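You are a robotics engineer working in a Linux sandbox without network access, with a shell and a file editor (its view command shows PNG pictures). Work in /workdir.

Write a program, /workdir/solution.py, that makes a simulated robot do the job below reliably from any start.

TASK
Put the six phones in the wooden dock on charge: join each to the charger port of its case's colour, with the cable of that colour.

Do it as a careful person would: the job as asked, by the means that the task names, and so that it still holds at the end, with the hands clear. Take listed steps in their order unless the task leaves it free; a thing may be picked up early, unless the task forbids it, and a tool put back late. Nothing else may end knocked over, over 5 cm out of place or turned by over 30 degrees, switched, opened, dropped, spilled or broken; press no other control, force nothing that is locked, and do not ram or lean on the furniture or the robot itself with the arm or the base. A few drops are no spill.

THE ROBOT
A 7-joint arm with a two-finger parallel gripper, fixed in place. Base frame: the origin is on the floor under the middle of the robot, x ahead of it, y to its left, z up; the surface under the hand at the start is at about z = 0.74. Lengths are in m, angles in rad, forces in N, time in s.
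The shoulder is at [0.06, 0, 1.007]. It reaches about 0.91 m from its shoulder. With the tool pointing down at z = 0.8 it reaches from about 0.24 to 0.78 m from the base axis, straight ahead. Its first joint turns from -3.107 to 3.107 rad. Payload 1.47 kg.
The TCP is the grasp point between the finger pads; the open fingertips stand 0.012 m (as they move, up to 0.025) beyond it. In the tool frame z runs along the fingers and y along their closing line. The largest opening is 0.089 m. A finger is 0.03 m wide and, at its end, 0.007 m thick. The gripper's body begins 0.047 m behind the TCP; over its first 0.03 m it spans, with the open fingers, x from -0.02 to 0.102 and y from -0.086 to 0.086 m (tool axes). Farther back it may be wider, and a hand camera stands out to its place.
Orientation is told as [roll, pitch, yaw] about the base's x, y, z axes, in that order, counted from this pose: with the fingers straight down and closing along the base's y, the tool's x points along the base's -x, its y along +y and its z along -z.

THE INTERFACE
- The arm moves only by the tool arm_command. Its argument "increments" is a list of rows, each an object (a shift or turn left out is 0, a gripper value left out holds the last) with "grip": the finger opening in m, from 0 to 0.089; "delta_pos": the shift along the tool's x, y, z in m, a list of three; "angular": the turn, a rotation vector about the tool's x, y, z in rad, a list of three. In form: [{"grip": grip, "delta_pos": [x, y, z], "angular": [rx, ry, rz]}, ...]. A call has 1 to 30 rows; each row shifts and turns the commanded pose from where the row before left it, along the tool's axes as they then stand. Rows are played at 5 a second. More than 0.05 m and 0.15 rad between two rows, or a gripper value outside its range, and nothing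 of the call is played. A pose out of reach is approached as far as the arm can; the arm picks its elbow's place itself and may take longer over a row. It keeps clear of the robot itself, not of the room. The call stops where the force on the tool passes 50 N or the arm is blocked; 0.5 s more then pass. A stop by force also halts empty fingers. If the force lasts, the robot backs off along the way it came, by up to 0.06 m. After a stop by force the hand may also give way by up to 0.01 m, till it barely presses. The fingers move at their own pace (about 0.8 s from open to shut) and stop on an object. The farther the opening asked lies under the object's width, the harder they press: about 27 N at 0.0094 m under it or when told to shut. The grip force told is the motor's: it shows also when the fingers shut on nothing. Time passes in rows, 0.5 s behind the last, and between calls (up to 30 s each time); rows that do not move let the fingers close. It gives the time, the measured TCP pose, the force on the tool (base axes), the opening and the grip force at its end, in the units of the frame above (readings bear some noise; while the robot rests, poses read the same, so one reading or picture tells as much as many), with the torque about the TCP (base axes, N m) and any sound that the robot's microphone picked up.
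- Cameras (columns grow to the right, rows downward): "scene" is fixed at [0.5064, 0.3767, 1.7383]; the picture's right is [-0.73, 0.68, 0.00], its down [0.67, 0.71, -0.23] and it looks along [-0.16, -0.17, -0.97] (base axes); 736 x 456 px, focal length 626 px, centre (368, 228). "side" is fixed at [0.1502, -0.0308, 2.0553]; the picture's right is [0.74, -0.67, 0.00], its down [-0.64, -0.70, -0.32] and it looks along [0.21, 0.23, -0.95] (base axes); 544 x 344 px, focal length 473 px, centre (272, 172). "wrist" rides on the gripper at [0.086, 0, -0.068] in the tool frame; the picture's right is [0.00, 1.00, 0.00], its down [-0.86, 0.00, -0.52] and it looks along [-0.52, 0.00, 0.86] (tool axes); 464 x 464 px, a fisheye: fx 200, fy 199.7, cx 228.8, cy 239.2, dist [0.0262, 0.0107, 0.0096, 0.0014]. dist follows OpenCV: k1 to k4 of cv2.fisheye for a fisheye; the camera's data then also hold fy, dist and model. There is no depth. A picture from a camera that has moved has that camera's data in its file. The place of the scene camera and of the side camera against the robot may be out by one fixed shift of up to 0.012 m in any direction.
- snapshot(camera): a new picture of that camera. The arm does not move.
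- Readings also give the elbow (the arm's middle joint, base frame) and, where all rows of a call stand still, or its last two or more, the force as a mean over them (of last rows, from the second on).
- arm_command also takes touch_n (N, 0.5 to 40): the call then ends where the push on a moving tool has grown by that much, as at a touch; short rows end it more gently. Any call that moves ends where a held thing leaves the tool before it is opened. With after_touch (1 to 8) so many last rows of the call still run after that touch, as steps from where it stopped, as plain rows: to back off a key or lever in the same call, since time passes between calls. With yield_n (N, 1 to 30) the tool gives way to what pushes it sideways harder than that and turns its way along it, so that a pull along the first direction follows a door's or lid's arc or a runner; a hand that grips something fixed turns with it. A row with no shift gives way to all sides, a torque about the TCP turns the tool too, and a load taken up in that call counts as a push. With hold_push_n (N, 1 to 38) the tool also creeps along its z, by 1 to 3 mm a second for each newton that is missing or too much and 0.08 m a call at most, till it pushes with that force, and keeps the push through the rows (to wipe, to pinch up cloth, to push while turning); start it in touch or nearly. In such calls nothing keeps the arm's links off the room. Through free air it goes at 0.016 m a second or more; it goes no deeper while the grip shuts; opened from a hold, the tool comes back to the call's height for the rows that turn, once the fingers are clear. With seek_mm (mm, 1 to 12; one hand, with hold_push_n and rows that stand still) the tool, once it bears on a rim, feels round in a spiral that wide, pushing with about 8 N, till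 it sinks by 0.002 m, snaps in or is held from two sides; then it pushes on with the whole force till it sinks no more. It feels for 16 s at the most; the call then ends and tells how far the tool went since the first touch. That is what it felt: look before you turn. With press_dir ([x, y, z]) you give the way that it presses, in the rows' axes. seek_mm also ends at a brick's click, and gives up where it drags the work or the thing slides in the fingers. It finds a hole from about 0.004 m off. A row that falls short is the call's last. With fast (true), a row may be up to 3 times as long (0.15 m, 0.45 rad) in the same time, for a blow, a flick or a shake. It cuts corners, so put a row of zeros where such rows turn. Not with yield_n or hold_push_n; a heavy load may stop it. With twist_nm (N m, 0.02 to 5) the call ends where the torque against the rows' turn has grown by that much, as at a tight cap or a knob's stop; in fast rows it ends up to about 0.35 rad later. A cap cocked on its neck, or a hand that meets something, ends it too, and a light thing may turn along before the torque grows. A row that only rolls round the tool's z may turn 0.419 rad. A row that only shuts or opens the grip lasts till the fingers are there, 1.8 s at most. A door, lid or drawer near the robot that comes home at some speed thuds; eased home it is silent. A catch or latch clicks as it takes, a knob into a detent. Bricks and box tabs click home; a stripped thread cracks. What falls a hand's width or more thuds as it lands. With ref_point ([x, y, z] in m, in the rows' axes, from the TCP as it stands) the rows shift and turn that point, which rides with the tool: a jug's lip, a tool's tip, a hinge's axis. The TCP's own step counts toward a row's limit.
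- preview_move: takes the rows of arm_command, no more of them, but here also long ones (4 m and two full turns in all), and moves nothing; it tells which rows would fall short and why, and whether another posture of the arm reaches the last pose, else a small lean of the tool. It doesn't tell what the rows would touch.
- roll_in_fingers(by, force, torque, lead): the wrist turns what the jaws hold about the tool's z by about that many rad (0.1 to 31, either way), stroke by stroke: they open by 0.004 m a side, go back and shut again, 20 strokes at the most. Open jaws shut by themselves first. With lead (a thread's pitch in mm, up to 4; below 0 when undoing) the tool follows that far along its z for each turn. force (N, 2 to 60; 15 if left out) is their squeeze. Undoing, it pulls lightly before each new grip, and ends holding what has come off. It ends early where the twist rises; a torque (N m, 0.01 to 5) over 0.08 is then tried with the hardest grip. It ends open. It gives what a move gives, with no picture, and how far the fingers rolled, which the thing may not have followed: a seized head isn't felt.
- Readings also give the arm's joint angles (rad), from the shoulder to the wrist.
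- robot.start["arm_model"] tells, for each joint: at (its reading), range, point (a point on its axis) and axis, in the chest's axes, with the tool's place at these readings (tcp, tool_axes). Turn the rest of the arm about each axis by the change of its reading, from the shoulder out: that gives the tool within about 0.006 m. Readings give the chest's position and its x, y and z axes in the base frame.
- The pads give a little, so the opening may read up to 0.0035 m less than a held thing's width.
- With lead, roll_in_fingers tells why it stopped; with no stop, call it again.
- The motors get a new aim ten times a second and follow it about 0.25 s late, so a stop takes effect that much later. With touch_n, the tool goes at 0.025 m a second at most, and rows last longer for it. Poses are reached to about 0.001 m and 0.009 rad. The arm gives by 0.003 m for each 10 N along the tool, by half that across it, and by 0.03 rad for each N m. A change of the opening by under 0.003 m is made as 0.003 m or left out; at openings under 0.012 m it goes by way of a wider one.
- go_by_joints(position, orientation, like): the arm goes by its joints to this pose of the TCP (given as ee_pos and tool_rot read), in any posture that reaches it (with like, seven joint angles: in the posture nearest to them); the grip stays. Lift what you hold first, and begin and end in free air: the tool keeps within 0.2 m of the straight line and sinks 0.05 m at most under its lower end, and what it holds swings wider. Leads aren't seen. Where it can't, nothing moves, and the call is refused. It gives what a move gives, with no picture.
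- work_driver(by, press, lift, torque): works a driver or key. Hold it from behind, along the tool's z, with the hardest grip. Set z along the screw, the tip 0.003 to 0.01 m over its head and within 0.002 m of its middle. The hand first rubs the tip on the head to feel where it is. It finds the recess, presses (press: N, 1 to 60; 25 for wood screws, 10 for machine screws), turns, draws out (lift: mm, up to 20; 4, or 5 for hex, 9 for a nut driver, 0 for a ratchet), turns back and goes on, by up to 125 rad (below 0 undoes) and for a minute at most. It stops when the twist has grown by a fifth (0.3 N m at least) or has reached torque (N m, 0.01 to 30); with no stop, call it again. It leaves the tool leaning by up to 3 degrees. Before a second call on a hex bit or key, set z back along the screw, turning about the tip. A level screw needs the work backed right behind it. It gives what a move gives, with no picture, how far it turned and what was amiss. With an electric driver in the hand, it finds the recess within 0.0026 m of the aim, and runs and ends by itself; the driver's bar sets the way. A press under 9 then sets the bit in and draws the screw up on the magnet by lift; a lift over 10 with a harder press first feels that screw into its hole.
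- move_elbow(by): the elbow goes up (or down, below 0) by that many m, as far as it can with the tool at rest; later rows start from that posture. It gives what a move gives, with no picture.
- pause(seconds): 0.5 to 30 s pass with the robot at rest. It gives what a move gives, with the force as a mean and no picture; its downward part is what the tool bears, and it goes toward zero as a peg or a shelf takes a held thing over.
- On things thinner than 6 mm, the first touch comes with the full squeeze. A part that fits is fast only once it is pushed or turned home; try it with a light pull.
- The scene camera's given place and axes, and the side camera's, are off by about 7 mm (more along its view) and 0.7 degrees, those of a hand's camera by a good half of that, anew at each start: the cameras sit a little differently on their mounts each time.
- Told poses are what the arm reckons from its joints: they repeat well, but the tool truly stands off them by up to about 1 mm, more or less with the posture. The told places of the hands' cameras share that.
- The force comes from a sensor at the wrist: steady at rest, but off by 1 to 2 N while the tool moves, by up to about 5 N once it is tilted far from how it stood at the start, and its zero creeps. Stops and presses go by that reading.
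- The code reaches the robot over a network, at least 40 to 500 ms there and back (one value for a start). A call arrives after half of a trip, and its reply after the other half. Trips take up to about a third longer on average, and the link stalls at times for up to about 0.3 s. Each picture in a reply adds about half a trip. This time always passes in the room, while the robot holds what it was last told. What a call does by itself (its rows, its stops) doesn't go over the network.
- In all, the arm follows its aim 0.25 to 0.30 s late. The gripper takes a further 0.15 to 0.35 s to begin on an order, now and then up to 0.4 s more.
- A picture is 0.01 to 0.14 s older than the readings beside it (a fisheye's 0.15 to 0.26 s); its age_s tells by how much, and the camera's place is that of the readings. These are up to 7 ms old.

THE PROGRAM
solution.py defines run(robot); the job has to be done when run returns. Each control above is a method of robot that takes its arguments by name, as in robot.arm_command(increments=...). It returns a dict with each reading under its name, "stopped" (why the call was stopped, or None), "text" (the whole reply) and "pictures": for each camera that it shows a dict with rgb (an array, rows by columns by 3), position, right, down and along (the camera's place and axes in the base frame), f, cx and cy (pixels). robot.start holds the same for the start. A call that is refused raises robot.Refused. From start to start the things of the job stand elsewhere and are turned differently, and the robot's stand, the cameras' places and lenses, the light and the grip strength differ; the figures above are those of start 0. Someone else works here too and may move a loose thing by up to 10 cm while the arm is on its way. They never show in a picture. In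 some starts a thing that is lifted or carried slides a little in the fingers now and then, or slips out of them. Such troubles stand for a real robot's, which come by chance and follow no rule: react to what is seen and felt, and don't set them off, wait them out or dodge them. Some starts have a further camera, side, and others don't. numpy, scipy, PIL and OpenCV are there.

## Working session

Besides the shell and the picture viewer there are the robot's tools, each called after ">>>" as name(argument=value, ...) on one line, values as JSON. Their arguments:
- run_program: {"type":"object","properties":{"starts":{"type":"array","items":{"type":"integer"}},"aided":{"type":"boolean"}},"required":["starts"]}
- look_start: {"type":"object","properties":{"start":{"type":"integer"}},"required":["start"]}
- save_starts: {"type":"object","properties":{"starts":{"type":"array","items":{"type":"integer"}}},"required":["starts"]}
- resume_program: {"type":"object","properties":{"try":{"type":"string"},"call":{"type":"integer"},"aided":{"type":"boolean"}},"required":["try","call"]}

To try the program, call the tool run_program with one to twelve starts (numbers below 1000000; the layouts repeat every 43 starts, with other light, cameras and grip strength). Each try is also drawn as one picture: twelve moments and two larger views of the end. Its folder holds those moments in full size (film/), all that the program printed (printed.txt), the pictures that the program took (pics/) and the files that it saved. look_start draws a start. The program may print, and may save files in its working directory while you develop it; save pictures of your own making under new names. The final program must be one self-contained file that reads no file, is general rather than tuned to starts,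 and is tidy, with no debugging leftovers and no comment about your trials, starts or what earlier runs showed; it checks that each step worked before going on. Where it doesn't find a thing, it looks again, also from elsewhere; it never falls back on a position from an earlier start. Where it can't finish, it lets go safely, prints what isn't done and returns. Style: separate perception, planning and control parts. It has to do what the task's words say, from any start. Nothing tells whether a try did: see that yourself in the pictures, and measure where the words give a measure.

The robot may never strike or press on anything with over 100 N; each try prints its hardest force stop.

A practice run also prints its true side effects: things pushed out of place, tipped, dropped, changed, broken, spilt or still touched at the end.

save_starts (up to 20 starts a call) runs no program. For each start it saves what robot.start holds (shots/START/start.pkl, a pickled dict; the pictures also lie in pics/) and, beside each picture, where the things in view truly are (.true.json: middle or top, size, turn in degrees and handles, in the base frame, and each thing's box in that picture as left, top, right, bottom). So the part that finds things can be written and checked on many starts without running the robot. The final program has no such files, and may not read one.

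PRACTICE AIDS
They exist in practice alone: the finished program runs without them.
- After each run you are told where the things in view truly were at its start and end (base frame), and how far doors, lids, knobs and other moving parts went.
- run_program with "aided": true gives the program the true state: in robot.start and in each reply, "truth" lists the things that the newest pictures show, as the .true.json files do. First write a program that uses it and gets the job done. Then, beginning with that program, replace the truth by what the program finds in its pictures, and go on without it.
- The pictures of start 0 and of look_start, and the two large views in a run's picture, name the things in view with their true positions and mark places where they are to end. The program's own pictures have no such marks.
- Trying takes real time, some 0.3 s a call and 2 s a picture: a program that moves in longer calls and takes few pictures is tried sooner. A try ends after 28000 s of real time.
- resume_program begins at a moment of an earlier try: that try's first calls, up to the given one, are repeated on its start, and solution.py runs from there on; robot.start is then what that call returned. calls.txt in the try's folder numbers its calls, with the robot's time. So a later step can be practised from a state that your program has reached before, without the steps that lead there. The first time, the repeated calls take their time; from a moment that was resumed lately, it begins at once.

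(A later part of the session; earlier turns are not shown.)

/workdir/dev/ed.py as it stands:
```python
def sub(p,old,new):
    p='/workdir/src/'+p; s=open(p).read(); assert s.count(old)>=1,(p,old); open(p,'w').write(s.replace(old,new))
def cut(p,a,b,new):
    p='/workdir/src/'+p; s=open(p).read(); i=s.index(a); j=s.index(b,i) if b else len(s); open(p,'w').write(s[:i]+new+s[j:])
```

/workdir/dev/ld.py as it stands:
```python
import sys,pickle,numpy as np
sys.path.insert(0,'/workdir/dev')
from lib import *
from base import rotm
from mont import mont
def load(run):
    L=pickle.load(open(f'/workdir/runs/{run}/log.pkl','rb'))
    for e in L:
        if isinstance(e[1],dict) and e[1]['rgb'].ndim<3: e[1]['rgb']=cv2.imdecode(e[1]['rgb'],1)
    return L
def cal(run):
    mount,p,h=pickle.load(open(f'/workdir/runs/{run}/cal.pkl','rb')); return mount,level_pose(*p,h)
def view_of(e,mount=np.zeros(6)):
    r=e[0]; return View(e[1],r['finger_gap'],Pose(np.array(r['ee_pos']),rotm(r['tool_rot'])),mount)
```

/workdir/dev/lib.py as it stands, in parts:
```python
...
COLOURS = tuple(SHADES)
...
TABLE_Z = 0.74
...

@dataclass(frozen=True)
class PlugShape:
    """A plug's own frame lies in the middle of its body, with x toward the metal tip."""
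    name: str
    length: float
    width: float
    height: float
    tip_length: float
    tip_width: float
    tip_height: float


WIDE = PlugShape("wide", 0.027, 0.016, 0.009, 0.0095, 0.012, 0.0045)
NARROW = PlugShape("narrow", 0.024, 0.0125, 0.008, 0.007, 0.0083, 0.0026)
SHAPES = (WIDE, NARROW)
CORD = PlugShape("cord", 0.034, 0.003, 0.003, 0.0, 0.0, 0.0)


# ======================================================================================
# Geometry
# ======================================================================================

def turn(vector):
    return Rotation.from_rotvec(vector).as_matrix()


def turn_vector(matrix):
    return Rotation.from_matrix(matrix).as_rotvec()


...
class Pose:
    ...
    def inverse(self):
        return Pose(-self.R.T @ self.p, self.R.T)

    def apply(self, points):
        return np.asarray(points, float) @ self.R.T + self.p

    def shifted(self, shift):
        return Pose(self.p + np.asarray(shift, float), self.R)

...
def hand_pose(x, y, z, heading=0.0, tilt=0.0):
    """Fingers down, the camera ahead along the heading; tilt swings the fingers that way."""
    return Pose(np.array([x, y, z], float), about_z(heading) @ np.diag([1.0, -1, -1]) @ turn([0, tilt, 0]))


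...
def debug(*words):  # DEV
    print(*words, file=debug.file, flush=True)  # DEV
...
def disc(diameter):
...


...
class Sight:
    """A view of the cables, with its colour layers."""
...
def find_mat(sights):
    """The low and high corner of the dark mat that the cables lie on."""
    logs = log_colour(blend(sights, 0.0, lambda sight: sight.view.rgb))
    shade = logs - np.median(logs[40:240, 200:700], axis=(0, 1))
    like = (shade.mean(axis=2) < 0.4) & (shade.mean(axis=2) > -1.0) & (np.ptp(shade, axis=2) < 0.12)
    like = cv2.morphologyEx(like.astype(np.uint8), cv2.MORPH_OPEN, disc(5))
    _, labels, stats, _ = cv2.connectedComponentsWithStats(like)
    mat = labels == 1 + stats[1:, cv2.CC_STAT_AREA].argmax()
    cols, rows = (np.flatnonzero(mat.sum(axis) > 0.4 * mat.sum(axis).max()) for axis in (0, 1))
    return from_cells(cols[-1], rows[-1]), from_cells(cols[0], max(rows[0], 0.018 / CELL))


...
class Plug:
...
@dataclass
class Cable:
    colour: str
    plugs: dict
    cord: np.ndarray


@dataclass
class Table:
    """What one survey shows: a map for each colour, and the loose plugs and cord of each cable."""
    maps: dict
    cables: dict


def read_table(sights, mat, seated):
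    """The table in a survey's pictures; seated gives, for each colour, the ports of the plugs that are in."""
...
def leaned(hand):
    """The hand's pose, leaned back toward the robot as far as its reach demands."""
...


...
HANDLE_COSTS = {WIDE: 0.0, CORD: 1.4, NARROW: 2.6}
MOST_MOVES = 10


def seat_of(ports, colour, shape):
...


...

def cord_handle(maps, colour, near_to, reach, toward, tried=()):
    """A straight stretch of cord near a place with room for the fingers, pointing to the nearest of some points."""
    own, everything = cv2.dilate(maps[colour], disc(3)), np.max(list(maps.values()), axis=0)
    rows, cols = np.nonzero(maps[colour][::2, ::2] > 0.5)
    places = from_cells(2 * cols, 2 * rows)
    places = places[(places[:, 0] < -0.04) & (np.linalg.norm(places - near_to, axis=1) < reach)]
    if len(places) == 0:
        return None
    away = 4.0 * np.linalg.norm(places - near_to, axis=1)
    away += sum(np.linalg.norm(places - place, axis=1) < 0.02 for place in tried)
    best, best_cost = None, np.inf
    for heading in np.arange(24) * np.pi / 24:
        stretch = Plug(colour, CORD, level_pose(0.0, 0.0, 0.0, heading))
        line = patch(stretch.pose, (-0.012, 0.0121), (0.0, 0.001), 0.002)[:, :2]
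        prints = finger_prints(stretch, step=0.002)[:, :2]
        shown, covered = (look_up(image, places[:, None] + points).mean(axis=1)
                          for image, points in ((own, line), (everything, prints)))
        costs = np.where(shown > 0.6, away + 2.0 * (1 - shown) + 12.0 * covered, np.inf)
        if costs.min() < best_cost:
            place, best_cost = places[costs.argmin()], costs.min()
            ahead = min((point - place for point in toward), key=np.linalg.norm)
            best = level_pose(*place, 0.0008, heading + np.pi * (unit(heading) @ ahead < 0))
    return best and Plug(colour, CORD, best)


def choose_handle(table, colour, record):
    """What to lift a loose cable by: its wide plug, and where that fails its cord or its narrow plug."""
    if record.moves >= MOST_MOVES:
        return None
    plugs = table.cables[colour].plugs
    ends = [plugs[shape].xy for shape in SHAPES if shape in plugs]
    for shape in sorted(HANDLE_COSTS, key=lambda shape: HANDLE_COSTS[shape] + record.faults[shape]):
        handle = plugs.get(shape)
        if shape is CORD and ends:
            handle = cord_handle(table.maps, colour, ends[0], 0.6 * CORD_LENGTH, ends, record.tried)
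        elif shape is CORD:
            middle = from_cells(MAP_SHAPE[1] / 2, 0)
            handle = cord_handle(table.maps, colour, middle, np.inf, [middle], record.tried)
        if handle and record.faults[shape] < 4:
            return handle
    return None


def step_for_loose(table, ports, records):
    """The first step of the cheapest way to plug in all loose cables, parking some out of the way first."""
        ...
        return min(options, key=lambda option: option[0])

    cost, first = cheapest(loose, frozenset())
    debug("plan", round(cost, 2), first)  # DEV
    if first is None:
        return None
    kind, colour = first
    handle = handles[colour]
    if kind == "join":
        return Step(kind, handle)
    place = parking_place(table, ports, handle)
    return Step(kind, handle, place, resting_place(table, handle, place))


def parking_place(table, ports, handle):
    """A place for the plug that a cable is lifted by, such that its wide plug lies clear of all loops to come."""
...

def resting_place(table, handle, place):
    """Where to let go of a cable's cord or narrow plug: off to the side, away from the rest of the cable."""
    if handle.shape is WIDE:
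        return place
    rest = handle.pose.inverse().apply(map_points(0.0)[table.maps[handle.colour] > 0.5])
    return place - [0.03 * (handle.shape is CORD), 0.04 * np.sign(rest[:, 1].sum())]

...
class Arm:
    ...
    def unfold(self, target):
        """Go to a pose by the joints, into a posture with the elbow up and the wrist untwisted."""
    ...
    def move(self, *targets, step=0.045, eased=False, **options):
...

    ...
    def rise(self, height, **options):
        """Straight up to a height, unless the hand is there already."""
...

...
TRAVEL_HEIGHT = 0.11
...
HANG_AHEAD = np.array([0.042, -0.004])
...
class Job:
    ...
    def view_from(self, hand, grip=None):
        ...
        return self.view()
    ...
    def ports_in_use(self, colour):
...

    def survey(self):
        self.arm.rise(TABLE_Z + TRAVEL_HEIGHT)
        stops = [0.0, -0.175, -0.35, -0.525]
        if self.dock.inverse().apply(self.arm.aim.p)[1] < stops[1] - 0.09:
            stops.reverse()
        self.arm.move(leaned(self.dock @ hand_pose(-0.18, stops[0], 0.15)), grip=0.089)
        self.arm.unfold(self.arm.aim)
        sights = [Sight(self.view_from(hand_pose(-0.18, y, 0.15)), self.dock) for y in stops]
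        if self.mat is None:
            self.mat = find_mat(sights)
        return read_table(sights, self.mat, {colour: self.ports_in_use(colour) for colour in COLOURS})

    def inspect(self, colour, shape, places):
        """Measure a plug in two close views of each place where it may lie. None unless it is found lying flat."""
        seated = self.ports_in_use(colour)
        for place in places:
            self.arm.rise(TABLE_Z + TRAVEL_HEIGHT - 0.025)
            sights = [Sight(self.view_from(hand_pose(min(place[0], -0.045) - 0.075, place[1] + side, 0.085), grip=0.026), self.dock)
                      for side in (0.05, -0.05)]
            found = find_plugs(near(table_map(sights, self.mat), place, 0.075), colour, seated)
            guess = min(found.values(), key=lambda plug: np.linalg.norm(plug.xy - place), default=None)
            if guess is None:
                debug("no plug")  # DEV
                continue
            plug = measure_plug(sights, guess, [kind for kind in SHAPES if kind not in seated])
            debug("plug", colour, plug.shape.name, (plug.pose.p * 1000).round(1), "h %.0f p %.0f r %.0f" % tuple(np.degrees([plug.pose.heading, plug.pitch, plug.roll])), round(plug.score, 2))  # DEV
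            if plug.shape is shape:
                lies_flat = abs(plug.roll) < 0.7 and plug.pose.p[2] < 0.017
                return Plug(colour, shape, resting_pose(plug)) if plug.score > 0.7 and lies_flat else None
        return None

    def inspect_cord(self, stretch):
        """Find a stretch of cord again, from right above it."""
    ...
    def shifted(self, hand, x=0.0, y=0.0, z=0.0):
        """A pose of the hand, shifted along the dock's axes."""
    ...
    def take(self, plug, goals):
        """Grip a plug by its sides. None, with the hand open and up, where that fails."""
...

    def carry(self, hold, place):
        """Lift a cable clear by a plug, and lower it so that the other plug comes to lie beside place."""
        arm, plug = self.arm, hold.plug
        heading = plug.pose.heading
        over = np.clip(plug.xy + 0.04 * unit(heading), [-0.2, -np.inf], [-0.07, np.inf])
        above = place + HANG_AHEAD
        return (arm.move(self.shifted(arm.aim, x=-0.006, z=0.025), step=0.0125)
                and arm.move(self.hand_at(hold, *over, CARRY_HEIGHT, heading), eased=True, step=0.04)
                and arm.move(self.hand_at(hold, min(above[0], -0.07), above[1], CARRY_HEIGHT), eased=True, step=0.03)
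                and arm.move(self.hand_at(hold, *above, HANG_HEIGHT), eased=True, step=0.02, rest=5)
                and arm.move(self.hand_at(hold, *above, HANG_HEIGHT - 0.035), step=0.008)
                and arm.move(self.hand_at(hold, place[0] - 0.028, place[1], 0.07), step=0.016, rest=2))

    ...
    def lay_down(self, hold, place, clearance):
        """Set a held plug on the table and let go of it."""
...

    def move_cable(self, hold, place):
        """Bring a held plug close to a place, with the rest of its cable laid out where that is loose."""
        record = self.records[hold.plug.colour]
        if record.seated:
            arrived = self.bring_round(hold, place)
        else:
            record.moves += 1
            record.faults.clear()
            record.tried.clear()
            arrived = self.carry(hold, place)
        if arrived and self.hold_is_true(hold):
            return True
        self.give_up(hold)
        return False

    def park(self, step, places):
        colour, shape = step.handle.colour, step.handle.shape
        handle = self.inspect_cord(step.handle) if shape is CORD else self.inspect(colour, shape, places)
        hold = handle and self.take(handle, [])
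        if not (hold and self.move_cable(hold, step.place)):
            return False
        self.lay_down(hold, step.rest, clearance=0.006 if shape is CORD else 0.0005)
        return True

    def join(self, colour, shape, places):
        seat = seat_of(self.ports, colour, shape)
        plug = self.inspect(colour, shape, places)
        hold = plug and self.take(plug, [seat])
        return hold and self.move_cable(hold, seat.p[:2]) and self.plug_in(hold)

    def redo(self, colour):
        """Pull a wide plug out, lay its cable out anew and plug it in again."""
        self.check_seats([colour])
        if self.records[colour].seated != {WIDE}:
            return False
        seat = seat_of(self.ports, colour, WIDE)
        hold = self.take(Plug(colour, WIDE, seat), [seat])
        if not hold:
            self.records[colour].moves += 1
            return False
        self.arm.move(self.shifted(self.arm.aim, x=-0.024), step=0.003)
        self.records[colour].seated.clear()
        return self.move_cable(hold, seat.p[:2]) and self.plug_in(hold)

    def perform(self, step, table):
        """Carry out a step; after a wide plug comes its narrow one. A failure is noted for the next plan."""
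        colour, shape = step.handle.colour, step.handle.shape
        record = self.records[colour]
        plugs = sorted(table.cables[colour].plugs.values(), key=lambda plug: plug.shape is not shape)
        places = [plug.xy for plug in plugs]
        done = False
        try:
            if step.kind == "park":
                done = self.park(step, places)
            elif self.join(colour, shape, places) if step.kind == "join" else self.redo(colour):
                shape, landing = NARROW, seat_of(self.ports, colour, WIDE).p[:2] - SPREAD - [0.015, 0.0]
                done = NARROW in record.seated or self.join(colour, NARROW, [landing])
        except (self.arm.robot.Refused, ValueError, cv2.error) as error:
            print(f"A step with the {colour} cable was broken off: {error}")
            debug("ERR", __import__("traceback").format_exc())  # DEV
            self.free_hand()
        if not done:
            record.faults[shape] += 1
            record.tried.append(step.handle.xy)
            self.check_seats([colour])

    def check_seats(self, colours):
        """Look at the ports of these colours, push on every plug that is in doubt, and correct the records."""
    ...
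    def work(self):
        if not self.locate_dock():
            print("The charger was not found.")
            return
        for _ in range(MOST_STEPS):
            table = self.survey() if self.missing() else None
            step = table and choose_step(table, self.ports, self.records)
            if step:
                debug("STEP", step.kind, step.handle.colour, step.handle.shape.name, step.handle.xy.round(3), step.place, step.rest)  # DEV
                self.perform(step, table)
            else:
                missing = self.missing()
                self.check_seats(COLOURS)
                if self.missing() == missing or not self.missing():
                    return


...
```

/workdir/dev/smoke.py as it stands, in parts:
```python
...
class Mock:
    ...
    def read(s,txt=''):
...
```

```bash
cd /workdir; python3 dev/sm.py 021_start41 | sed 's/T(take) !take failed/!TF/' | cut -c1-200; for s in 35 36 37 38 39 40 42 46 48 50 53; do python3 dev/sm.py 021_start$s | grep -E '==|park|!|seat|held|SLIP| [SIF][-0-9]|<|T\(|redo' | cut -c1-200; done
```

```text
== 021_start41
#31 join blue w: | w[-158,-472,4] h22 p-0 r-6 0.97 H10/8.6 | n[-67,-301,4] h3 p2 r-1 0.96 !TF 0.0213
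#86 join blue n: | n[-61,-305,5] h-3 p2 r-8 0.97 !TF 0.0213
#110 join black w: | w[-79,-73,5] h-22 p1 r13 0.98 H10/8.1 !no plug seat(black n -3.0 0.22) seat(black n -3.0 0.22) !take failed 0.0
#172 join yellow w: | w[-189,-304,4] h-8 p-0 r0 0.97 H10/7.4 | n[-32,-141,5] h-4 p5 r0 0.95 H8/5.1
#239 park green w: | w[-125,19,4] h-24 p-0 r0 0.97 !TF 0.0264
#265 park red w: | w[-119,-198,5] h-9 p-0 r6 0.97
#298 join green w: | w[-125,19,4] h-24 p0 r-6 0.97 !TF 0.0239
#322 join red w: | w[-176,-168,6] h-7 p-1 r8 0.97 H10/7.8 | n[-30,-48,4] h3 p4 r-0 0.98 H8/4.8
#390 park green c: | c[-162,36,1] h-30 p0 r0 1
#420 join green w: | w[-164,79,5] h-1 p0 r15 0.96 H8/8.3 | n[-31,-227,4] h0 p4 r0 0.97 H8/5.1
#489 redo blue w: <pop> H9/7.6 | n[-28,-304,4] h4 p2 r-10 0.96 !TF 0.0207
#544 join blue n: | n[-28,-304,5] h4 p3 r10 0.96 !TF 0.0213
#568 redo black w: <pop> H9/8.1 !no plug seat(black n -3.0 0.24) seat(black n -2.0 0.21) !take failed 0.0
#627 redo blue w: <pop> H11/7.6 | n[-28,-304,4] h4 p2 r-11 0.96 !TF 0.0207
#682 join blue n: | n[-28,-305,5] h4 p3 r9 0.96 !TF 0.0217
#706 redo black w: seat(black n -2.0 0.2) <pop> H9/7.0 !no plug seat(black n -3.0 0.22) seat(black n -3.0 0.24) !take failed 0.0
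#766 redo blue w: <pop> H10/8.0 | n[-28,-304,5] h4 p3 r-11 0.96 !TF 0.0207
#822 join blue n: | n[-28,-304,4] h4 p2 r-0 0.96 !TF 0.0213
#846 redo black w: seat(black n -3.0 0.19) <pop> H12/8.4 !no plug
#894 redo blue w: <pop> H10/7.0 | n[-28,-305,5] h4 p3 r-16 0.96 !TF 0.0213
#950 join blue n: | n[-28,-305,5] h4 p2 r10 0.96 !TF 0.0213
#974 redo black w: seat(black n -3.0 0.16) <pop> H14/8.6 !no plug seat(black n -3.0 0.28) seat(black n -3.0 0.29) !take failed 0.0
#1034 redo blue w: <pop> H8/6.5 | n[-29,-304,4] h4 p2 r-9 0.96 !TF 0.0207
#1090 join blue n: | n[-28,-305,4] h4 p2 r-9 0.96 !TF 0.0217
#1115 redo black w: seat(black n -3.0 0.2) seat(black n -2.0 0.16) <pop> H10/8.1 !no plug seat(black n -2.0 0.18)
#1165 redo blue w: <pop> held(-4.0 1.17 1.17) H10/7.8 | n[-30,-305,4] h4 p2 r-10 0.96 !TF 0.0213
#1221 join blue n: | n[-29,-305,4] h4 p2 r-10 0.96 !TF 0.0213
#1245 redo black w: seat(black n -3.0 0.2) <pop> H10/7.7 !no plug seat(black n -3.0 0.28) seat(black n -3.0 0.28) !take failed 0.0
#1307 redo blue w: <pop> H8/7.7 | n[-30,-305,5] h4 p2 r-12 0.96 !TF 0.0213
#1361 join blue n: | n[-29,-305,4] h4 p2 r-10 0.96 !TF 0.0207
#1385 redo black w: seat(black n -2.0 0.2) <pop> H10/8.5 !no plug seat(black n -3.0 0.24) seat(black n -3.0 0.23) !take failed 0.0
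#1448 redo blue w: <pop> H12/7.8 | n[-30,-305,5] h4 p3 r-11 0.96 !TF 0.0213
#1505 join blue n: | n[-29,-305,4] h4 p2 r-10 0.96 !TF 0.0213
#1529 redo black w: <pop> H9/7.0 !no plug seat(black n -3.0 0.29) seat(black n -3.0 0.29) !take failed 0.0
#1589 redo blue w: <pop> H9/8.1 | n[-29,-305,5] h4 p3 r-11 0.96 !TF 0.0207
#1646 join blue n: | n[-28,-306,5] h4 p2 r-12 0.96 !TF 0.0207
#1672 redo black w: seat(black n 1.0 0.17) <pop> H9/7.0 !no plug seat(black n -3.0 0.21) seat(black n -2.0 0.24) !take failed 0.0 seat(black n -3.0 0.17)
== 021_start35
#31 park red w: | w[-132,-185,5] h-14 p2 r3 0.97
#132 park blue w: | w[-89,-422,6] h3 p1 r9 0.98
== 021_start36
#31 park green w: | w[-169,29,5] h-11 p1 r6 0.98
#63 park black w: | w[-76,-70,6] h-23 p3 r10 0.98 T(lay_down)
== 021_start37
#31 park black w: | w[-44,-88,6] h-27 p2 r11 0.96
== 021_start38
#100 park white w: | w[-85,-294,6] h13 p-0 r9 0.98
#199 park red w: | w[-54,-130,5] h-37 p-1 r2 0.97 T(lay_down)
#298 join red w: | w[-145,-116,6] h-43 p-5 r-3 0.94 T(take) !take failed 0.0264
#323 join red w: | w[-145,-116,6] h-43 p-5 r-3 0.95 T(take) !take failed 0.0261
#482 park red c: | c[-198,-120,1] h-23 p0 r0 1
== 021_start39
#31 park blue w: | w[-73,-534,5] h12 p0 r7 0.98
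#339 park green w: | w[-142,3,6] h-1 p2 r7 0.97
== 021_start40
#31 park yellow w: | w[-64,-319,6] h-24 p-3 r2 0.97
== 021_start42
#31 park black w: | w[-131,-80,5] h5 p2 r7 0.98 T(lay_down)
#63 join red w: | w[-116,-184,5] h-8 p1 r5 0.97 held(-13.0 0.71 0.05)
#444 join red w: | w[-55,0,5] h1 p2 r4 0.97 H8/6.8 | n[-29,-48,5] h-3 p4 r-1 0.98 T(take) H8/5.6
== 021_start46
#31 park black w: | w[-73,-100,4] h11 p0 r-8 0.96
#63 join yellow w: | w[-47,-401,2] h7 p-0 r2 0.96 held(-5.0 0.68 0.64) H9/7.4 | n[-32,-142,2] h-6 p0 r-0 0.96 H10/5.9
#130 park blue w: | w[-104,-449,2] h-38 p-0 r-22 0.96 held(-5.0 1.09 0.96)
#162 join black w: | w[-175,-99,4] h-4 p0 r-1 0.97 H11/8.2 | n[-24,-493,2] h3 p1 r-12 0.83 S14/0.3 H8/4.8
#240 park red w: | w[-143,-203,3] h-18 p-0 r-0 0.97
#475 join blue w: | w[-175,-438,3] h-4 p-1 r-11 0.97 H10/8.6 | n[-29,-316,2] h-1 p2 r-17 0.97 H9/5.1 seat(black w 8.0 0.23) seat(black n 3.5 0.38) seat(black n 4.0 0.35) S19/0.5
== 021_start48
== 021_start50
#31 park black w: | w[-125,-100,6] h13 p2 r10 0.98 T(lay_down)
#276 join black w: | w[-176,-109,5] h-6 p-0 r4 0.98 T(take) H9/7.8 | n[-30,-499,5] h-2 p4 r-3 0.97 H9/5.9
#348 park green w: | w[-89,7,5] h24 p0 r10 0.97 held(-10.5 0.66 0.01)
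#383 join red w: | w[-81,-189,6] h11 p-1 r11 0.98 T(take) H11/7.8 | n[-28,-51,5] h-5 p5 r-2 0.98 H8/5.1
== 021_start53
#31 park red w: | w[-132,-164,5] h17 p-1 r6 0.98
```

```bash
cd /workdir/dev; python3 t20.py white 021_start41:31 021_start41:110 021_start41:489; cp ../tmp/m.png ../tmp/m2.png; python3 t20.py black 021_start41:172 021_start41:627; cp ../tmp/m.png ../tmp/m3.png; python3 pk.py 4 1.0 None 021_start41:27,29,147,149
```

```text
(array([-0.254, -0.305]), array([-0.018,  0.064]))
(array([-0.254, -0.305]), array([-0.018,  0.064]))
(array([-0.254, -0.305]), array([-0.018,  0.064]))
(array([-0.254, -0.305]), array([-0.018,  0.064]))
(array([-0.254, -0.305]), array([-0.018,  0.064]))
```

View /workdir/tmp/m2.png

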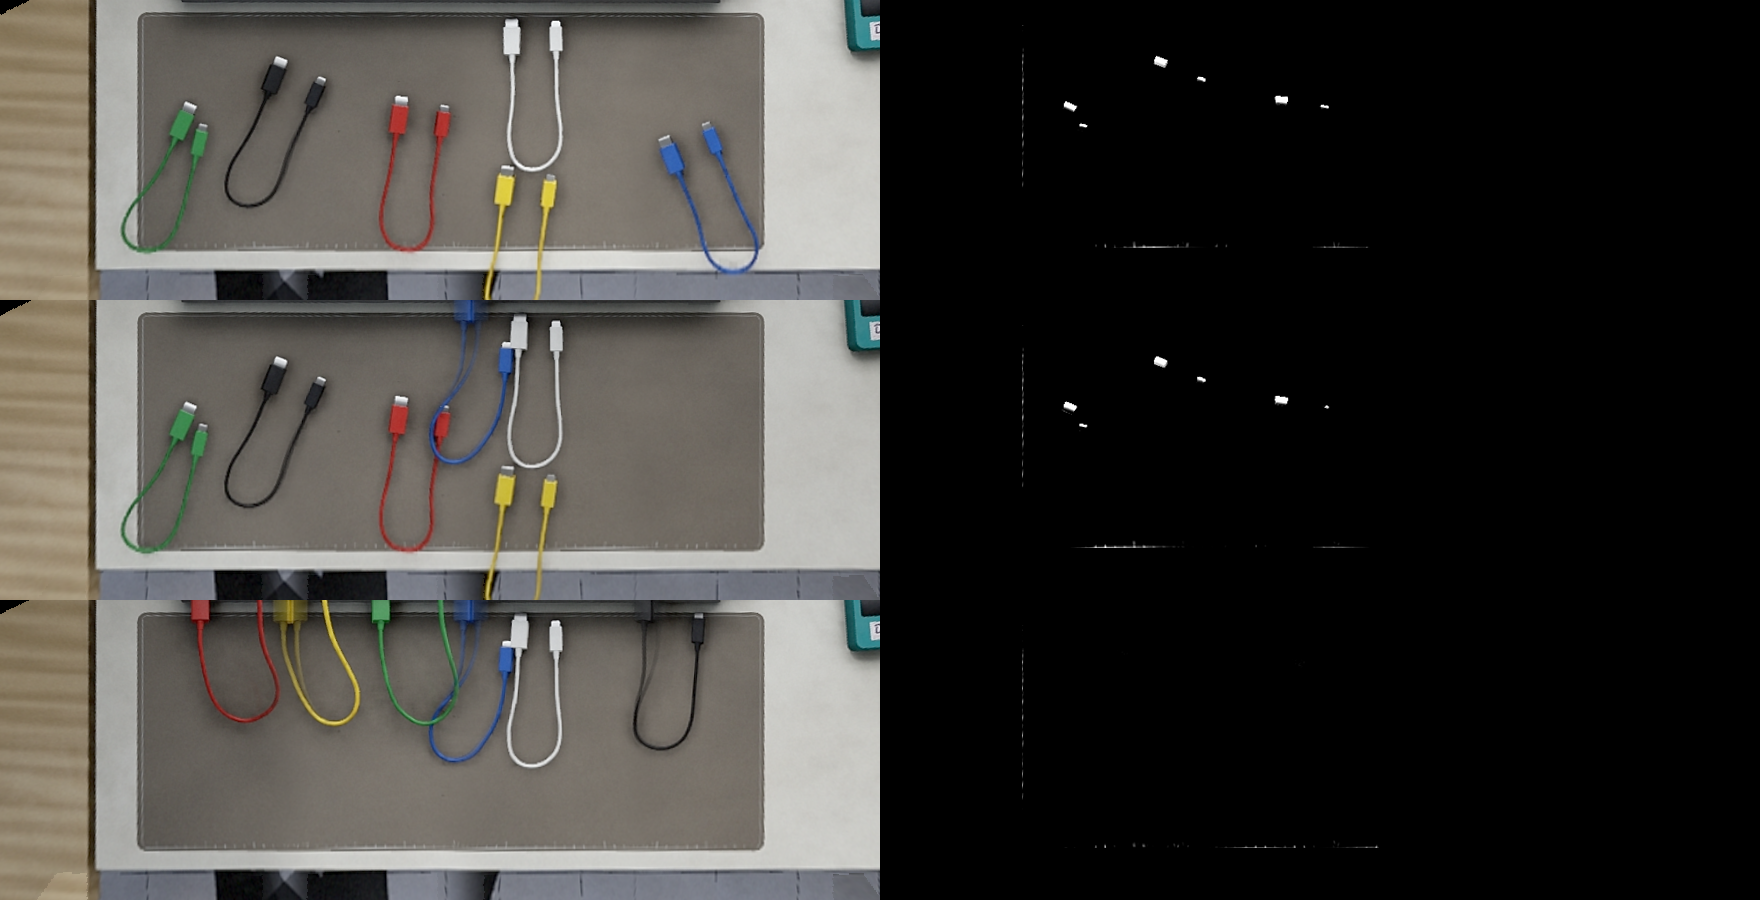

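View /workdir/tmp/m.png

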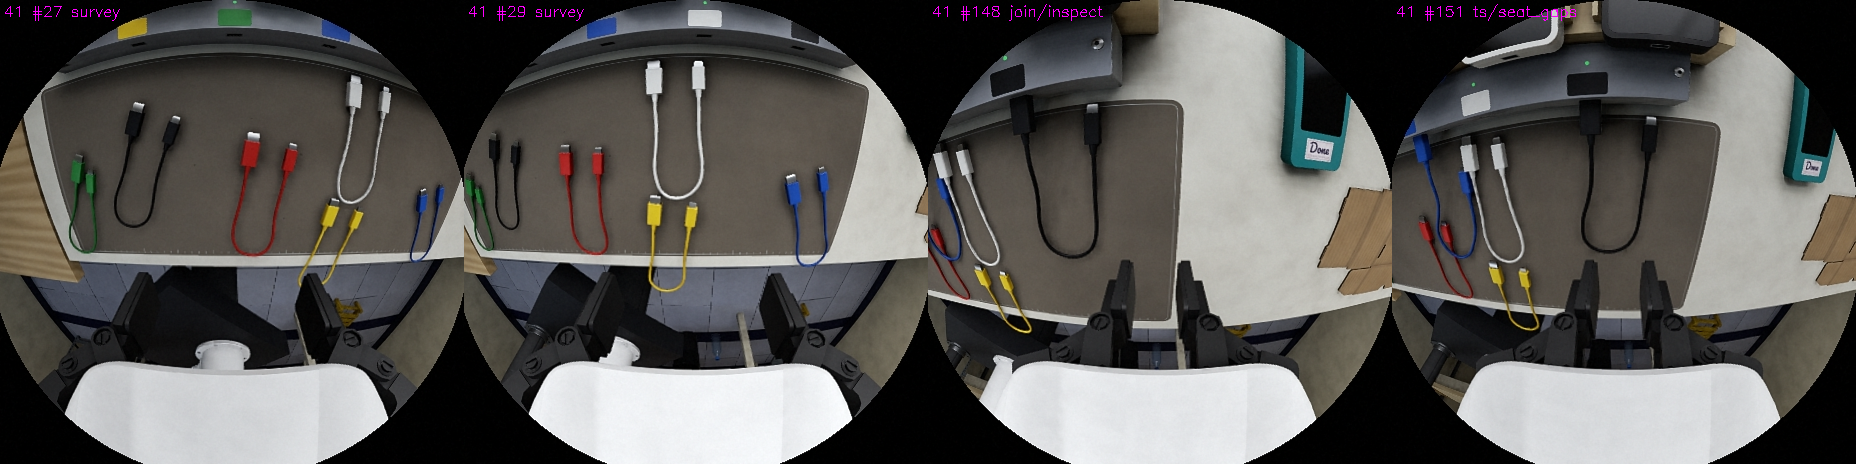

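```bash
cd /workdir/dev; cp -r ../src ../tmp/src_021; cat > e1.py <<'EOF'
from ed import *
sub('d_cables.py','''    like = cv2.morphologyEx(like.astype(np.uint8), cv2.MORPH_OPEN, disc(5))
''','''    like = cv2.morphologyEx(like.astype(np.uint8), cv2.MORPH_OPEN, disc(5))
    like = cv2.morphologyEx(like, cv2.MORPH_CLOSE, np.ones((1, 31), np.uint8))
''')
sub('d_cables.py','''class Cable:
    colour: str
    plugs: dict
    cord: np.ndarray
''','''class Cable:
    """A cable's loose plugs by shape, and its cord's path from the wide plug on where both ends are known."""
    colour: str
    plugs: dict
    cord: np.ndarray

    @property
    def upside_down(self):
        """Whether a loose cable curls the other way, so that its narrow plug would come down beside the wrong phone."""
        x, y = (self.cord - self.cord[:1]).T
        return len(self.plugs) == 2 and (x[:-1] @ y[1:] - y[:-1] @ x[1:]) / 2 < -0.001
''')
cut('e_plan.py','@dataclass\nclass Step:','def cord_handle','''@dataclass
class Step:
    """What to do next, with which handle. A parked cable's handle goes to place, drawn left by drag as it sinks."""
    kind: str
    handle: Plug
    place: np.ndarray = None
    drag: float = 0.0


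def choose_step(table, ports, records):
    """Finish a cable that is half in; else begin on a loose one; else take out one that is stuck half in."""
    half_in = {colour: next(shape for shape in SHAPES if shape not in record.seated)
               for colour, record in records.items() if len(record.seated) == 1}

    def finishing(patience):
        return next((Step("join", table.cables[colour].plugs[shape]) for colour, shape in half_in.items()
                     if shape in table.cables[colour].plugs and records[colour].faults[shape] < patience[shape]), None)

    step = (finishing({NARROW: 2, WIDE: 2}) or step_for_loose(table, ports, records)
            or finishing({NARROW: 3, WIDE: 6}))
    stuck = [colour for colour, shape in half_in.items() if shape is NARROW and records[colour].moves < MOST_MOVES]
    if step or not stuck:
        return step
    colour = min(stuck, key=lambda colour: records[colour].moves)
    handle = Plug(colour, WIDE, seat_of(ports, colour, WIDE))
    return Step("unplug", handle, parking_place(table, ports, handle))


''')
sub('e_plan.py','''    """What to lift a loose cable by: its wide plug, and where that fails its cord or its narrow plug."""''',
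'''    """What to lift a loose cable by: its wide plug; else its cord, by which it can be turned over; else its narrow plug."""''')
sub('e_plan.py','''    for shape in sorted(HANDLE_COSTS, key=lambda shape: HANDLE_COSTS[shape] + record.faults[shape]):
''','''    costs = {shape: cost + record.faults[shape] for shape, cost in HANDLE_COSTS.items()}
    costs[CORD] -= 3.0 * (table.cables[colour].upside_down and record.moves < MOST_MOVES - 3)
    for shape in sorted(costs, key=costs.get):
''')
sub('e_plan.py','''    if kind == "join":
        return Step(kind, handle)
    place = parking_place(table, ports, handle)
    return Step(kind, handle, place, resting_place(table, handle, place))
''','''    return Step(kind, handle) if kind == "join" else parking_step(table, ports, handle)
''')
cut('e_plan.py','def resting_place',None,'''def parking_step(table, ports, handle):
    """Park a cable with its wide plug on the left. Unless that plug is the handle, a drag spreads the two ends."""
    cable, place = table.cables[handle.colour], parking_place(table, ports, handle)
    if handle.shape is WIDE:
        return Step("park", handle, place)
    if handle.shape is NARROW:
        goes_left = cable.upside_down
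    elif len(cable.cord):
        goes_left = np.linalg.norm(cable.cord - handle.xy, axis=1).argmin() < len(cable.cord) / 2
    else:
        goes_left = NARROW not in cable.plugs
    return Step("park", handle, place, DRAG) if goes_left else Step("park", handle, place - [0.0, DRAG], -DRAG)
''')
sub('e_plan.py','MOST_MOVES = 10\n','MOST_MOVES = 10\nDRAG = 0.06\n')
sub('g_job.py','def carry(self, hold, place):','def carry(self, hold, place, drag):')
sub('g_job.py','above = place + HANG_AHEAD\n','above = place + HANG_AHEAD - [0.0, drag]\n')
sub('g_job.py','def move_cable(self, hold, place):','def move_cable(self, hold, place, drag=0.0):')
sub('g_job.py','self.carry(hold, place)','self.carry(hold, place, drag)')
cut('g_job.py','    def park(','    def join','''    def pull_out(self, plug):
        """Draw a wide plug out of the charger, unless its cable turns out to be in at the other end."""
        record = self.records[plug.colour]
        self.check_seats([plug.colour])
        hold = record.seated == {WIDE} and self.take(plug, [plug.pose])
        if hold:
            self.arm.move(self.shifted(self.arm.aim, x=-0.024), step=0.003)
            record.seated.clear()
        else:
            record.moves += 1
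        return hold

    def park(self, step, places):
        colour, shape = step.handle.colour, step.handle.shape
        if step.kind == "unplug":
            hold = self.pull_out(step.handle)
        else:
            handle = self.inspect_cord(step.handle) if shape is CORD else self.inspect(colour, shape, places)
            hold = handle and self.take(handle, [])
        if not (hold and self.move_cable(hold, step.place, step.drag)):
            return False
        if shape is CORD:
            self.lay_down(hold, step.place - [0.03, 0.0], clearance=0.006)
        else:
            self.lay_down(hold, step.place, clearance=0.0005)
        return True

''')
cut('g_job.py','    def redo','    def perform','')
sub('g_job.py','''            if step.kind == "park":
                done = self.park(step, places)
            elif self.join(colour, shape, places) if step.kind == "join" else self.redo(colour):
''','''            if step.kind != "join":
                done = self.park(step, places)
            elif self.join(colour, shape, places):
''')
sub('g_job.py','step.place, step.rest)  # DEV','step.place, step.drag, table.cables[step.handle.colour].upside_down)  # DEV')
cut('g_job.py','    def survey','    def inspect(','''    def survey(self):
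        """Map the table from above; where a plug does not show, look again from other places."""
        seated = {colour: self.ports_in_use(colour) for colour in COLOURS}
        self.arm.rise(TABLE_Z + TRAVEL_HEIGHT)
        sights = []
        for x, stops in ((-0.18, [0.0, -0.175, -0.35, -0.525]), (-0.23, [0.07, -0.09, -0.26, -0.43, -0.59])):
            if self.dock.inverse().apply(self.arm.aim.p)[1] < np.mean(stops):
                stops.reverse()
            self.arm.move(leaned(self.dock @ hand_pose(x, stops[0], 0.15)), grip=0.089)
            self.arm.unfold(self.arm.aim)
            sights += [Sight(self.view_from(hand_pose(x, y, 0.15)), self.dock) for y in stops]
            self.mat = find_mat(sights)
            table = read_table(sights, self.mat, seated)
            if all(len(table.cables[colour].plugs) + len(seated[colour]) == 2 for colour in COLOURS):
                break
            debug("Trouble: unseen", [c for c in COLOURS if len(table.cables[c].plugs) + len(seated[c]) != 2])  # DEV
        return table

''')
EOF
python3 e1.py; bash build.sh dev/wrap.py; cat > t23.py <<'EOF'
# mat, plug count and handedness in the surveys of many runs
from ld import *
import lib,re,os
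from multiprocessing import Pool
def one(run):
    lib.debug.file=open('/dev/null','w')
    try: L=load(run); mount,dock=cal(run)
    except Exception: return ''
    P={int(m[2]):int(m[1]) for m in re.finditer(r'#(\d+) pic(\d+)',open(f'../runs/{run}/log.txt').read())}
    al=[i for i,e in enumerate(L) if len(e)>4 and e[4].endswith('survey')]; out=run
    for k in list(range(0,len(al)-3,4))[:int(sys.argv[2])]:
        S=[Sight(view_of(L[i],mount),dock) for i in al[k:k+4]]; mat=find_mat(S)
        if abs(np.array(mat)-[[-.253,-.564],[-.018,.06]]).max()>0.008: out+=f' MAT{P[al[k]]}{np.round(mat,3).tolist()}'
        if k==0:
            T=read_table(S,mat,{c:{} for c in COLOURS})
            for c,cb in T.cables.items():
                x,y=(cb.cord-cb.cord[:1]).T; a=(x[:-1]@y[1:]-y[:-1]@x[1:])/2
                if len(cb.plugs)<2 or a<0.002 or min(p.score for p in cb.plugs.values())<0.62: out+=f' {c} {[round(p.score,2) for p in cb.plugs.values()]} {a:.4f}'
    return out if out!=run else ''
runs=[r for r in sorted(os.listdir('../runs')) if re.match(sys.argv[1],r)]
with Pool(2) as p: print(len(runs)); print('\n'.join(filter(None,p.map(one,runs))))
EOF
export OMP_NUM_THREADS=1 OPENBLAS_NUM_THREADS=1; time python3 t23.py '0(12|15|16|17|19|20|21)' 7
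```

```text
54
012_start3 blue [0.8, 0.77] -0.0005
012_start8 blue [0.96, 0.7] -0.0003
012_start9 blue [0.81, 0.83] -0.0004
015_start3 blue [0.8, 0.8] -0.0005
016_start8 blue [0.96, 0.71] -0.0003
017_start14 blue [0.88, 0.77] 0.0015
017_start8 blue [0.95, 0.7] -0.0003
017_start9 blue [0.66, 0.82] -0.0007
019_start15 blue [0.95, 0.9] -0.0011 black [0.92, 0.67] 0.0007
020_start26 blue [0.94, 0.84] -0.0009
020_start28 blue [0.95, 0.8] -0.0004
020_start34 blue [0.96, 0.64] -0.0068
021_start41 yellow [0.84, 0.83] 0.0018
021_start46 blue [0.73, 0.74] -0.0005
021_start48 green [0.93, 0.92] 0.0020
real	1m16.871s
user	2m20.869s
sys	0m3.463s
```

```bash
cd /workdir && wc -l src/*.py && cat src/a_head.py src/b_view.py
```

```text
  133 src/a_head.py
   74 src/b_view.py
  167 src/c_dock.py
  385 src/d_cables.py
  268 src/e_plan.py
   99 src/f_arm.py
  431 src/g_job.py
 1557 total
"""Put six docked phones on charge, each with the cable and the charger port of its colour.

Perception: the wrist camera finds the charger, is calibrated on it, and maps the cables.
Planning:   chooses the next cable, and a free place for every plug that is laid down.
Control:    picks plugs up, pushes them home, and checks each step.
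"""
import functools
import itertools
from collections import Counter
from dataclasses import dataclass, field

import cv2
import numpy as np
from scipy.ndimage import map_coordinates
from scipy.optimize import least_squares, linear_sum_assignment
from scipy.sparse import coo_matrix
from scipy.sparse.csgraph import dijkstra
from scipy.spatial.transform import Rotation

# ======================================================================================
# The kit and the hand (metres). The dock frame has its origin on the table under the
# charger's leftmost port: x runs into the charger, y to the left, z up.
# ======================================================================================

SHADES = {"red": (0.47, -0.95, -1.1), "yellow": (0.8, 0.6, -0.8), "green": (-0.55, 0.3, -0.42),
          "blue": (-0.68, -0.2, 0.42), "white": (0.83, 0.8, 0.73), "black": (-0.8, -0.8, -0.8)}
COLOURS = tuple(SHADES)
MAT_TINT = np.array([0.05, 0.0, -0.08])
CORD_LENGTH = 0.25
TABLE_Z = 0.74
BAYS = 6
BAY_PITCH = 0.090
CHARGER_PORT = np.array([0.0, 0.0, 0.0220])
PHONE_PORT = np.array([0.030, -0.045, 0.0567])
LABEL = np.array([0.010, 0.0, 0.0356])
LABEL_SIZE = (0.016, 0.028)
PHONE_TOP = 0.063
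LAMP = np.array([0.0255, 0.0, 0.0360])

FINGER_HALF_WIDTH = 0.015
FINGER_THICKNESS = 0.007
FINGER_REACH = 0.025
FINGER_SETBACK = 0.0028
SHOULDER = np.array([0.06, 0.0, 1.007])
WRIST_TO_TCP = 0.247
WRIST_REACH = 0.705


@dataclass(frozen=True)
class PlugShape:
    """A plug's own frame lies in the middle of its body, with x toward the metal tip."""
    name: str
    length: float
    width: float
    height: float
    tip_length: float
    tip_width: float
    tip_height: float


WIDE = PlugShape("wide", 0.027, 0.016, 0.009, 0.0095, 0.012, 0.0045)
NARROW = PlugShape("narrow", 0.024, 0.0125, 0.008, 0.007, 0.0083, 0.0026)
SHAPES = (WIDE, NARROW)
CORD = PlugShape("cord", 0.034, 0.003, 0.003, 0.0, 0.0, 0.0)


# ======================================================================================
# Geometry
# ======================================================================================

def turn(vector):
    return Rotation.from_rotvec(vector).as_matrix()


def turn_vector(matrix):
    return Rotation.from_matrix(matrix).as_rotvec()


def about_z(angle):
    return turn([0.0, 0.0, angle])


def wrap(angle):
    return (angle + np.pi) % (2 * np.pi) - np.pi


def unit(angle):
    return np.array([np.cos(angle), np.sin(angle)])


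@dataclass
class Pose:
    p: np.ndarray
    R: np.ndarray

    def __matmul__(self, other):
        return Pose(self.p + self.R @ other.p, self.R @ other.R)

    def inverse(self):
        return Pose(-self.R.T @ self.p, self.R.T)

    def apply(self, points):
        return np.asarray(points, float) @ self.R.T + self.p

    def shifted(self, shift):
        return Pose(self.p + np.asarray(shift, float), self.R)

    @property
    def heading(self):
        return float(np.arctan2(self.R[1, 0], self.R[0, 0]))


def level_pose(x, y, z, heading):
    return Pose(np.array([x, y, z], float), about_z(heading))


def hand_pose(x, y, z, heading=0.0, tilt=0.0):
    """Fingers down, the camera ahead along the heading; tilt swings the fingers that way."""
    return Pose(np.array([x, y, z], float), about_z(heading) @ np.diag([1.0, -1, -1]) @ turn([0, tilt, 0]))


def box_corners(low, high):
    return np.array(list(itertools.product(*zip(low, high))), float)


def in_bay(point, bay):
    return point - [0.0, bay * BAY_PITCH, 0.0]



def debug(*words):  # DEV
    print(*words, file=debug.file, flush=True)  # DEV
debug.file = None  # DEV

# ======================================================================================
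# Perception: pictures
# ======================================================================================

class View:
    """A wrist picture, with the camera's pose corrected for how it sits on its mount."""

    def __init__(self, picture, gap, hand, mount=np.zeros(6)):
        self.picture, self.gap, self.hand = picture, gap, hand
        self.rgb = picture["rgb"].astype(np.float32)
        axes = np.array([picture["right"], picture["down"], picture["along"]]).T
        self.told = Pose(np.array(picture["position"], float), Rotation.from_matrix(axes).as_matrix())
        self.set_mount(mount)
        self.clear = self._clear_pixels()

    def set_mount(self, mount):
        self.camera = self.told @ Pose(mount[:3], turn(mount[3:]))

    def project(self, points):
        pic = self.picture
        local = (np.asarray(points, float) - self.camera.p) @ self.camera.R
        radius = np.maximum(np.hypot(local[..., 0], local[..., 1]), 1e-9)
        angle = np.arctan2(radius, local[..., 2])
        scale = angle * (1 + angle ** 2 * np.polyval(np.asarray(pic["dist"])[::-1], angle ** 2)) / radius
        return np.stack([pic["cx"] + pic["f"] * scale * local[..., 0],
                         pic["cy"] + pic["fy"] * scale * local[..., 1]], axis=-1)

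    def _clear_pixels(self):
        """The pixels inside the lens circle that the hand does not cover."""
        rows, cols = self.rgb.shape[:2]
        mask = np.zeros((rows, cols), np.uint8)
        cv2.circle(mask, (cols // 2, rows // 2), min(rows, cols) // 2 - 6, 1, -1)
        half = self.gap / 2
        reach = FINGER_REACH - 0.013 * (self.gap / 0.089) ** 3
        parts = [((-0.016, half - 0.0005, -0.05), (0.016, half + 0.011, reach + 0.001)),
                 ((-0.017, half, -0.05), (0.017, half + 0.022, reach - 0.028)),
                 ((-0.02, half, -0.07), (0.02, half + 0.05, reach - 0.05))]
        for (low, high), side in itertools.product(parts, (1, -1)):
            pixels = self.project(self.hand.apply(box_corners(low, high) * [1, side, 1]))
            cv2.fillConvexPoly(mask, cv2.convexHull(np.round(pixels).astype(np.int32)), 0)
        mask[int(self.project(self.hand.apply([0.0, 0.0, -0.036]))[1]):] = 0
        return mask

    def sample(self, points, image=None):
        """The picture's values at a 2-D array of points, and which of them are in view."""
        return self.sample_pixels(self.project(points), image)

    def sample_pixels(self, pixels, image=None):
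        pixels = pixels.astype(np.float32)
        values = cv2.remap(self.rgb if image is None else image, pixels, None, cv2.INTER_CUBIC)
        return values, cv2.remap(self.clear, pixels, None, cv2.INTER_NEAREST) > 0


def plane_grid(centre, right, down, width, height, step):
    across = (np.arange(int(round(width / step)) | 1) - int(round(width / step)) // 2) * step
    along = (np.arange(int(round(height / step)) | 1) - int(round(height / step)) // 2) * step
    return centre + across[None, :, None] * np.asarray(right) + along[:, None, None] * np.asarray(down)


def disc(diameter):
    size = int(round(diameter)) | 1
    return cv2.getStructuringElement(cv2.MORPH_ELLIPSE, (size, size))


def log_colour(rgb):
    return np.log(np.maximum(rgb, 0) + 12.0)


def colour_axis(colour):
    """The direction in log colour that tells a colour from grey: its hue, or lightness for white and black."""
    shade = np.array(SHADES[colour]) - np.mean(SHADES[colour]) * (colour in COLOURS[:4])
    return shade / (shade @ shade)
```

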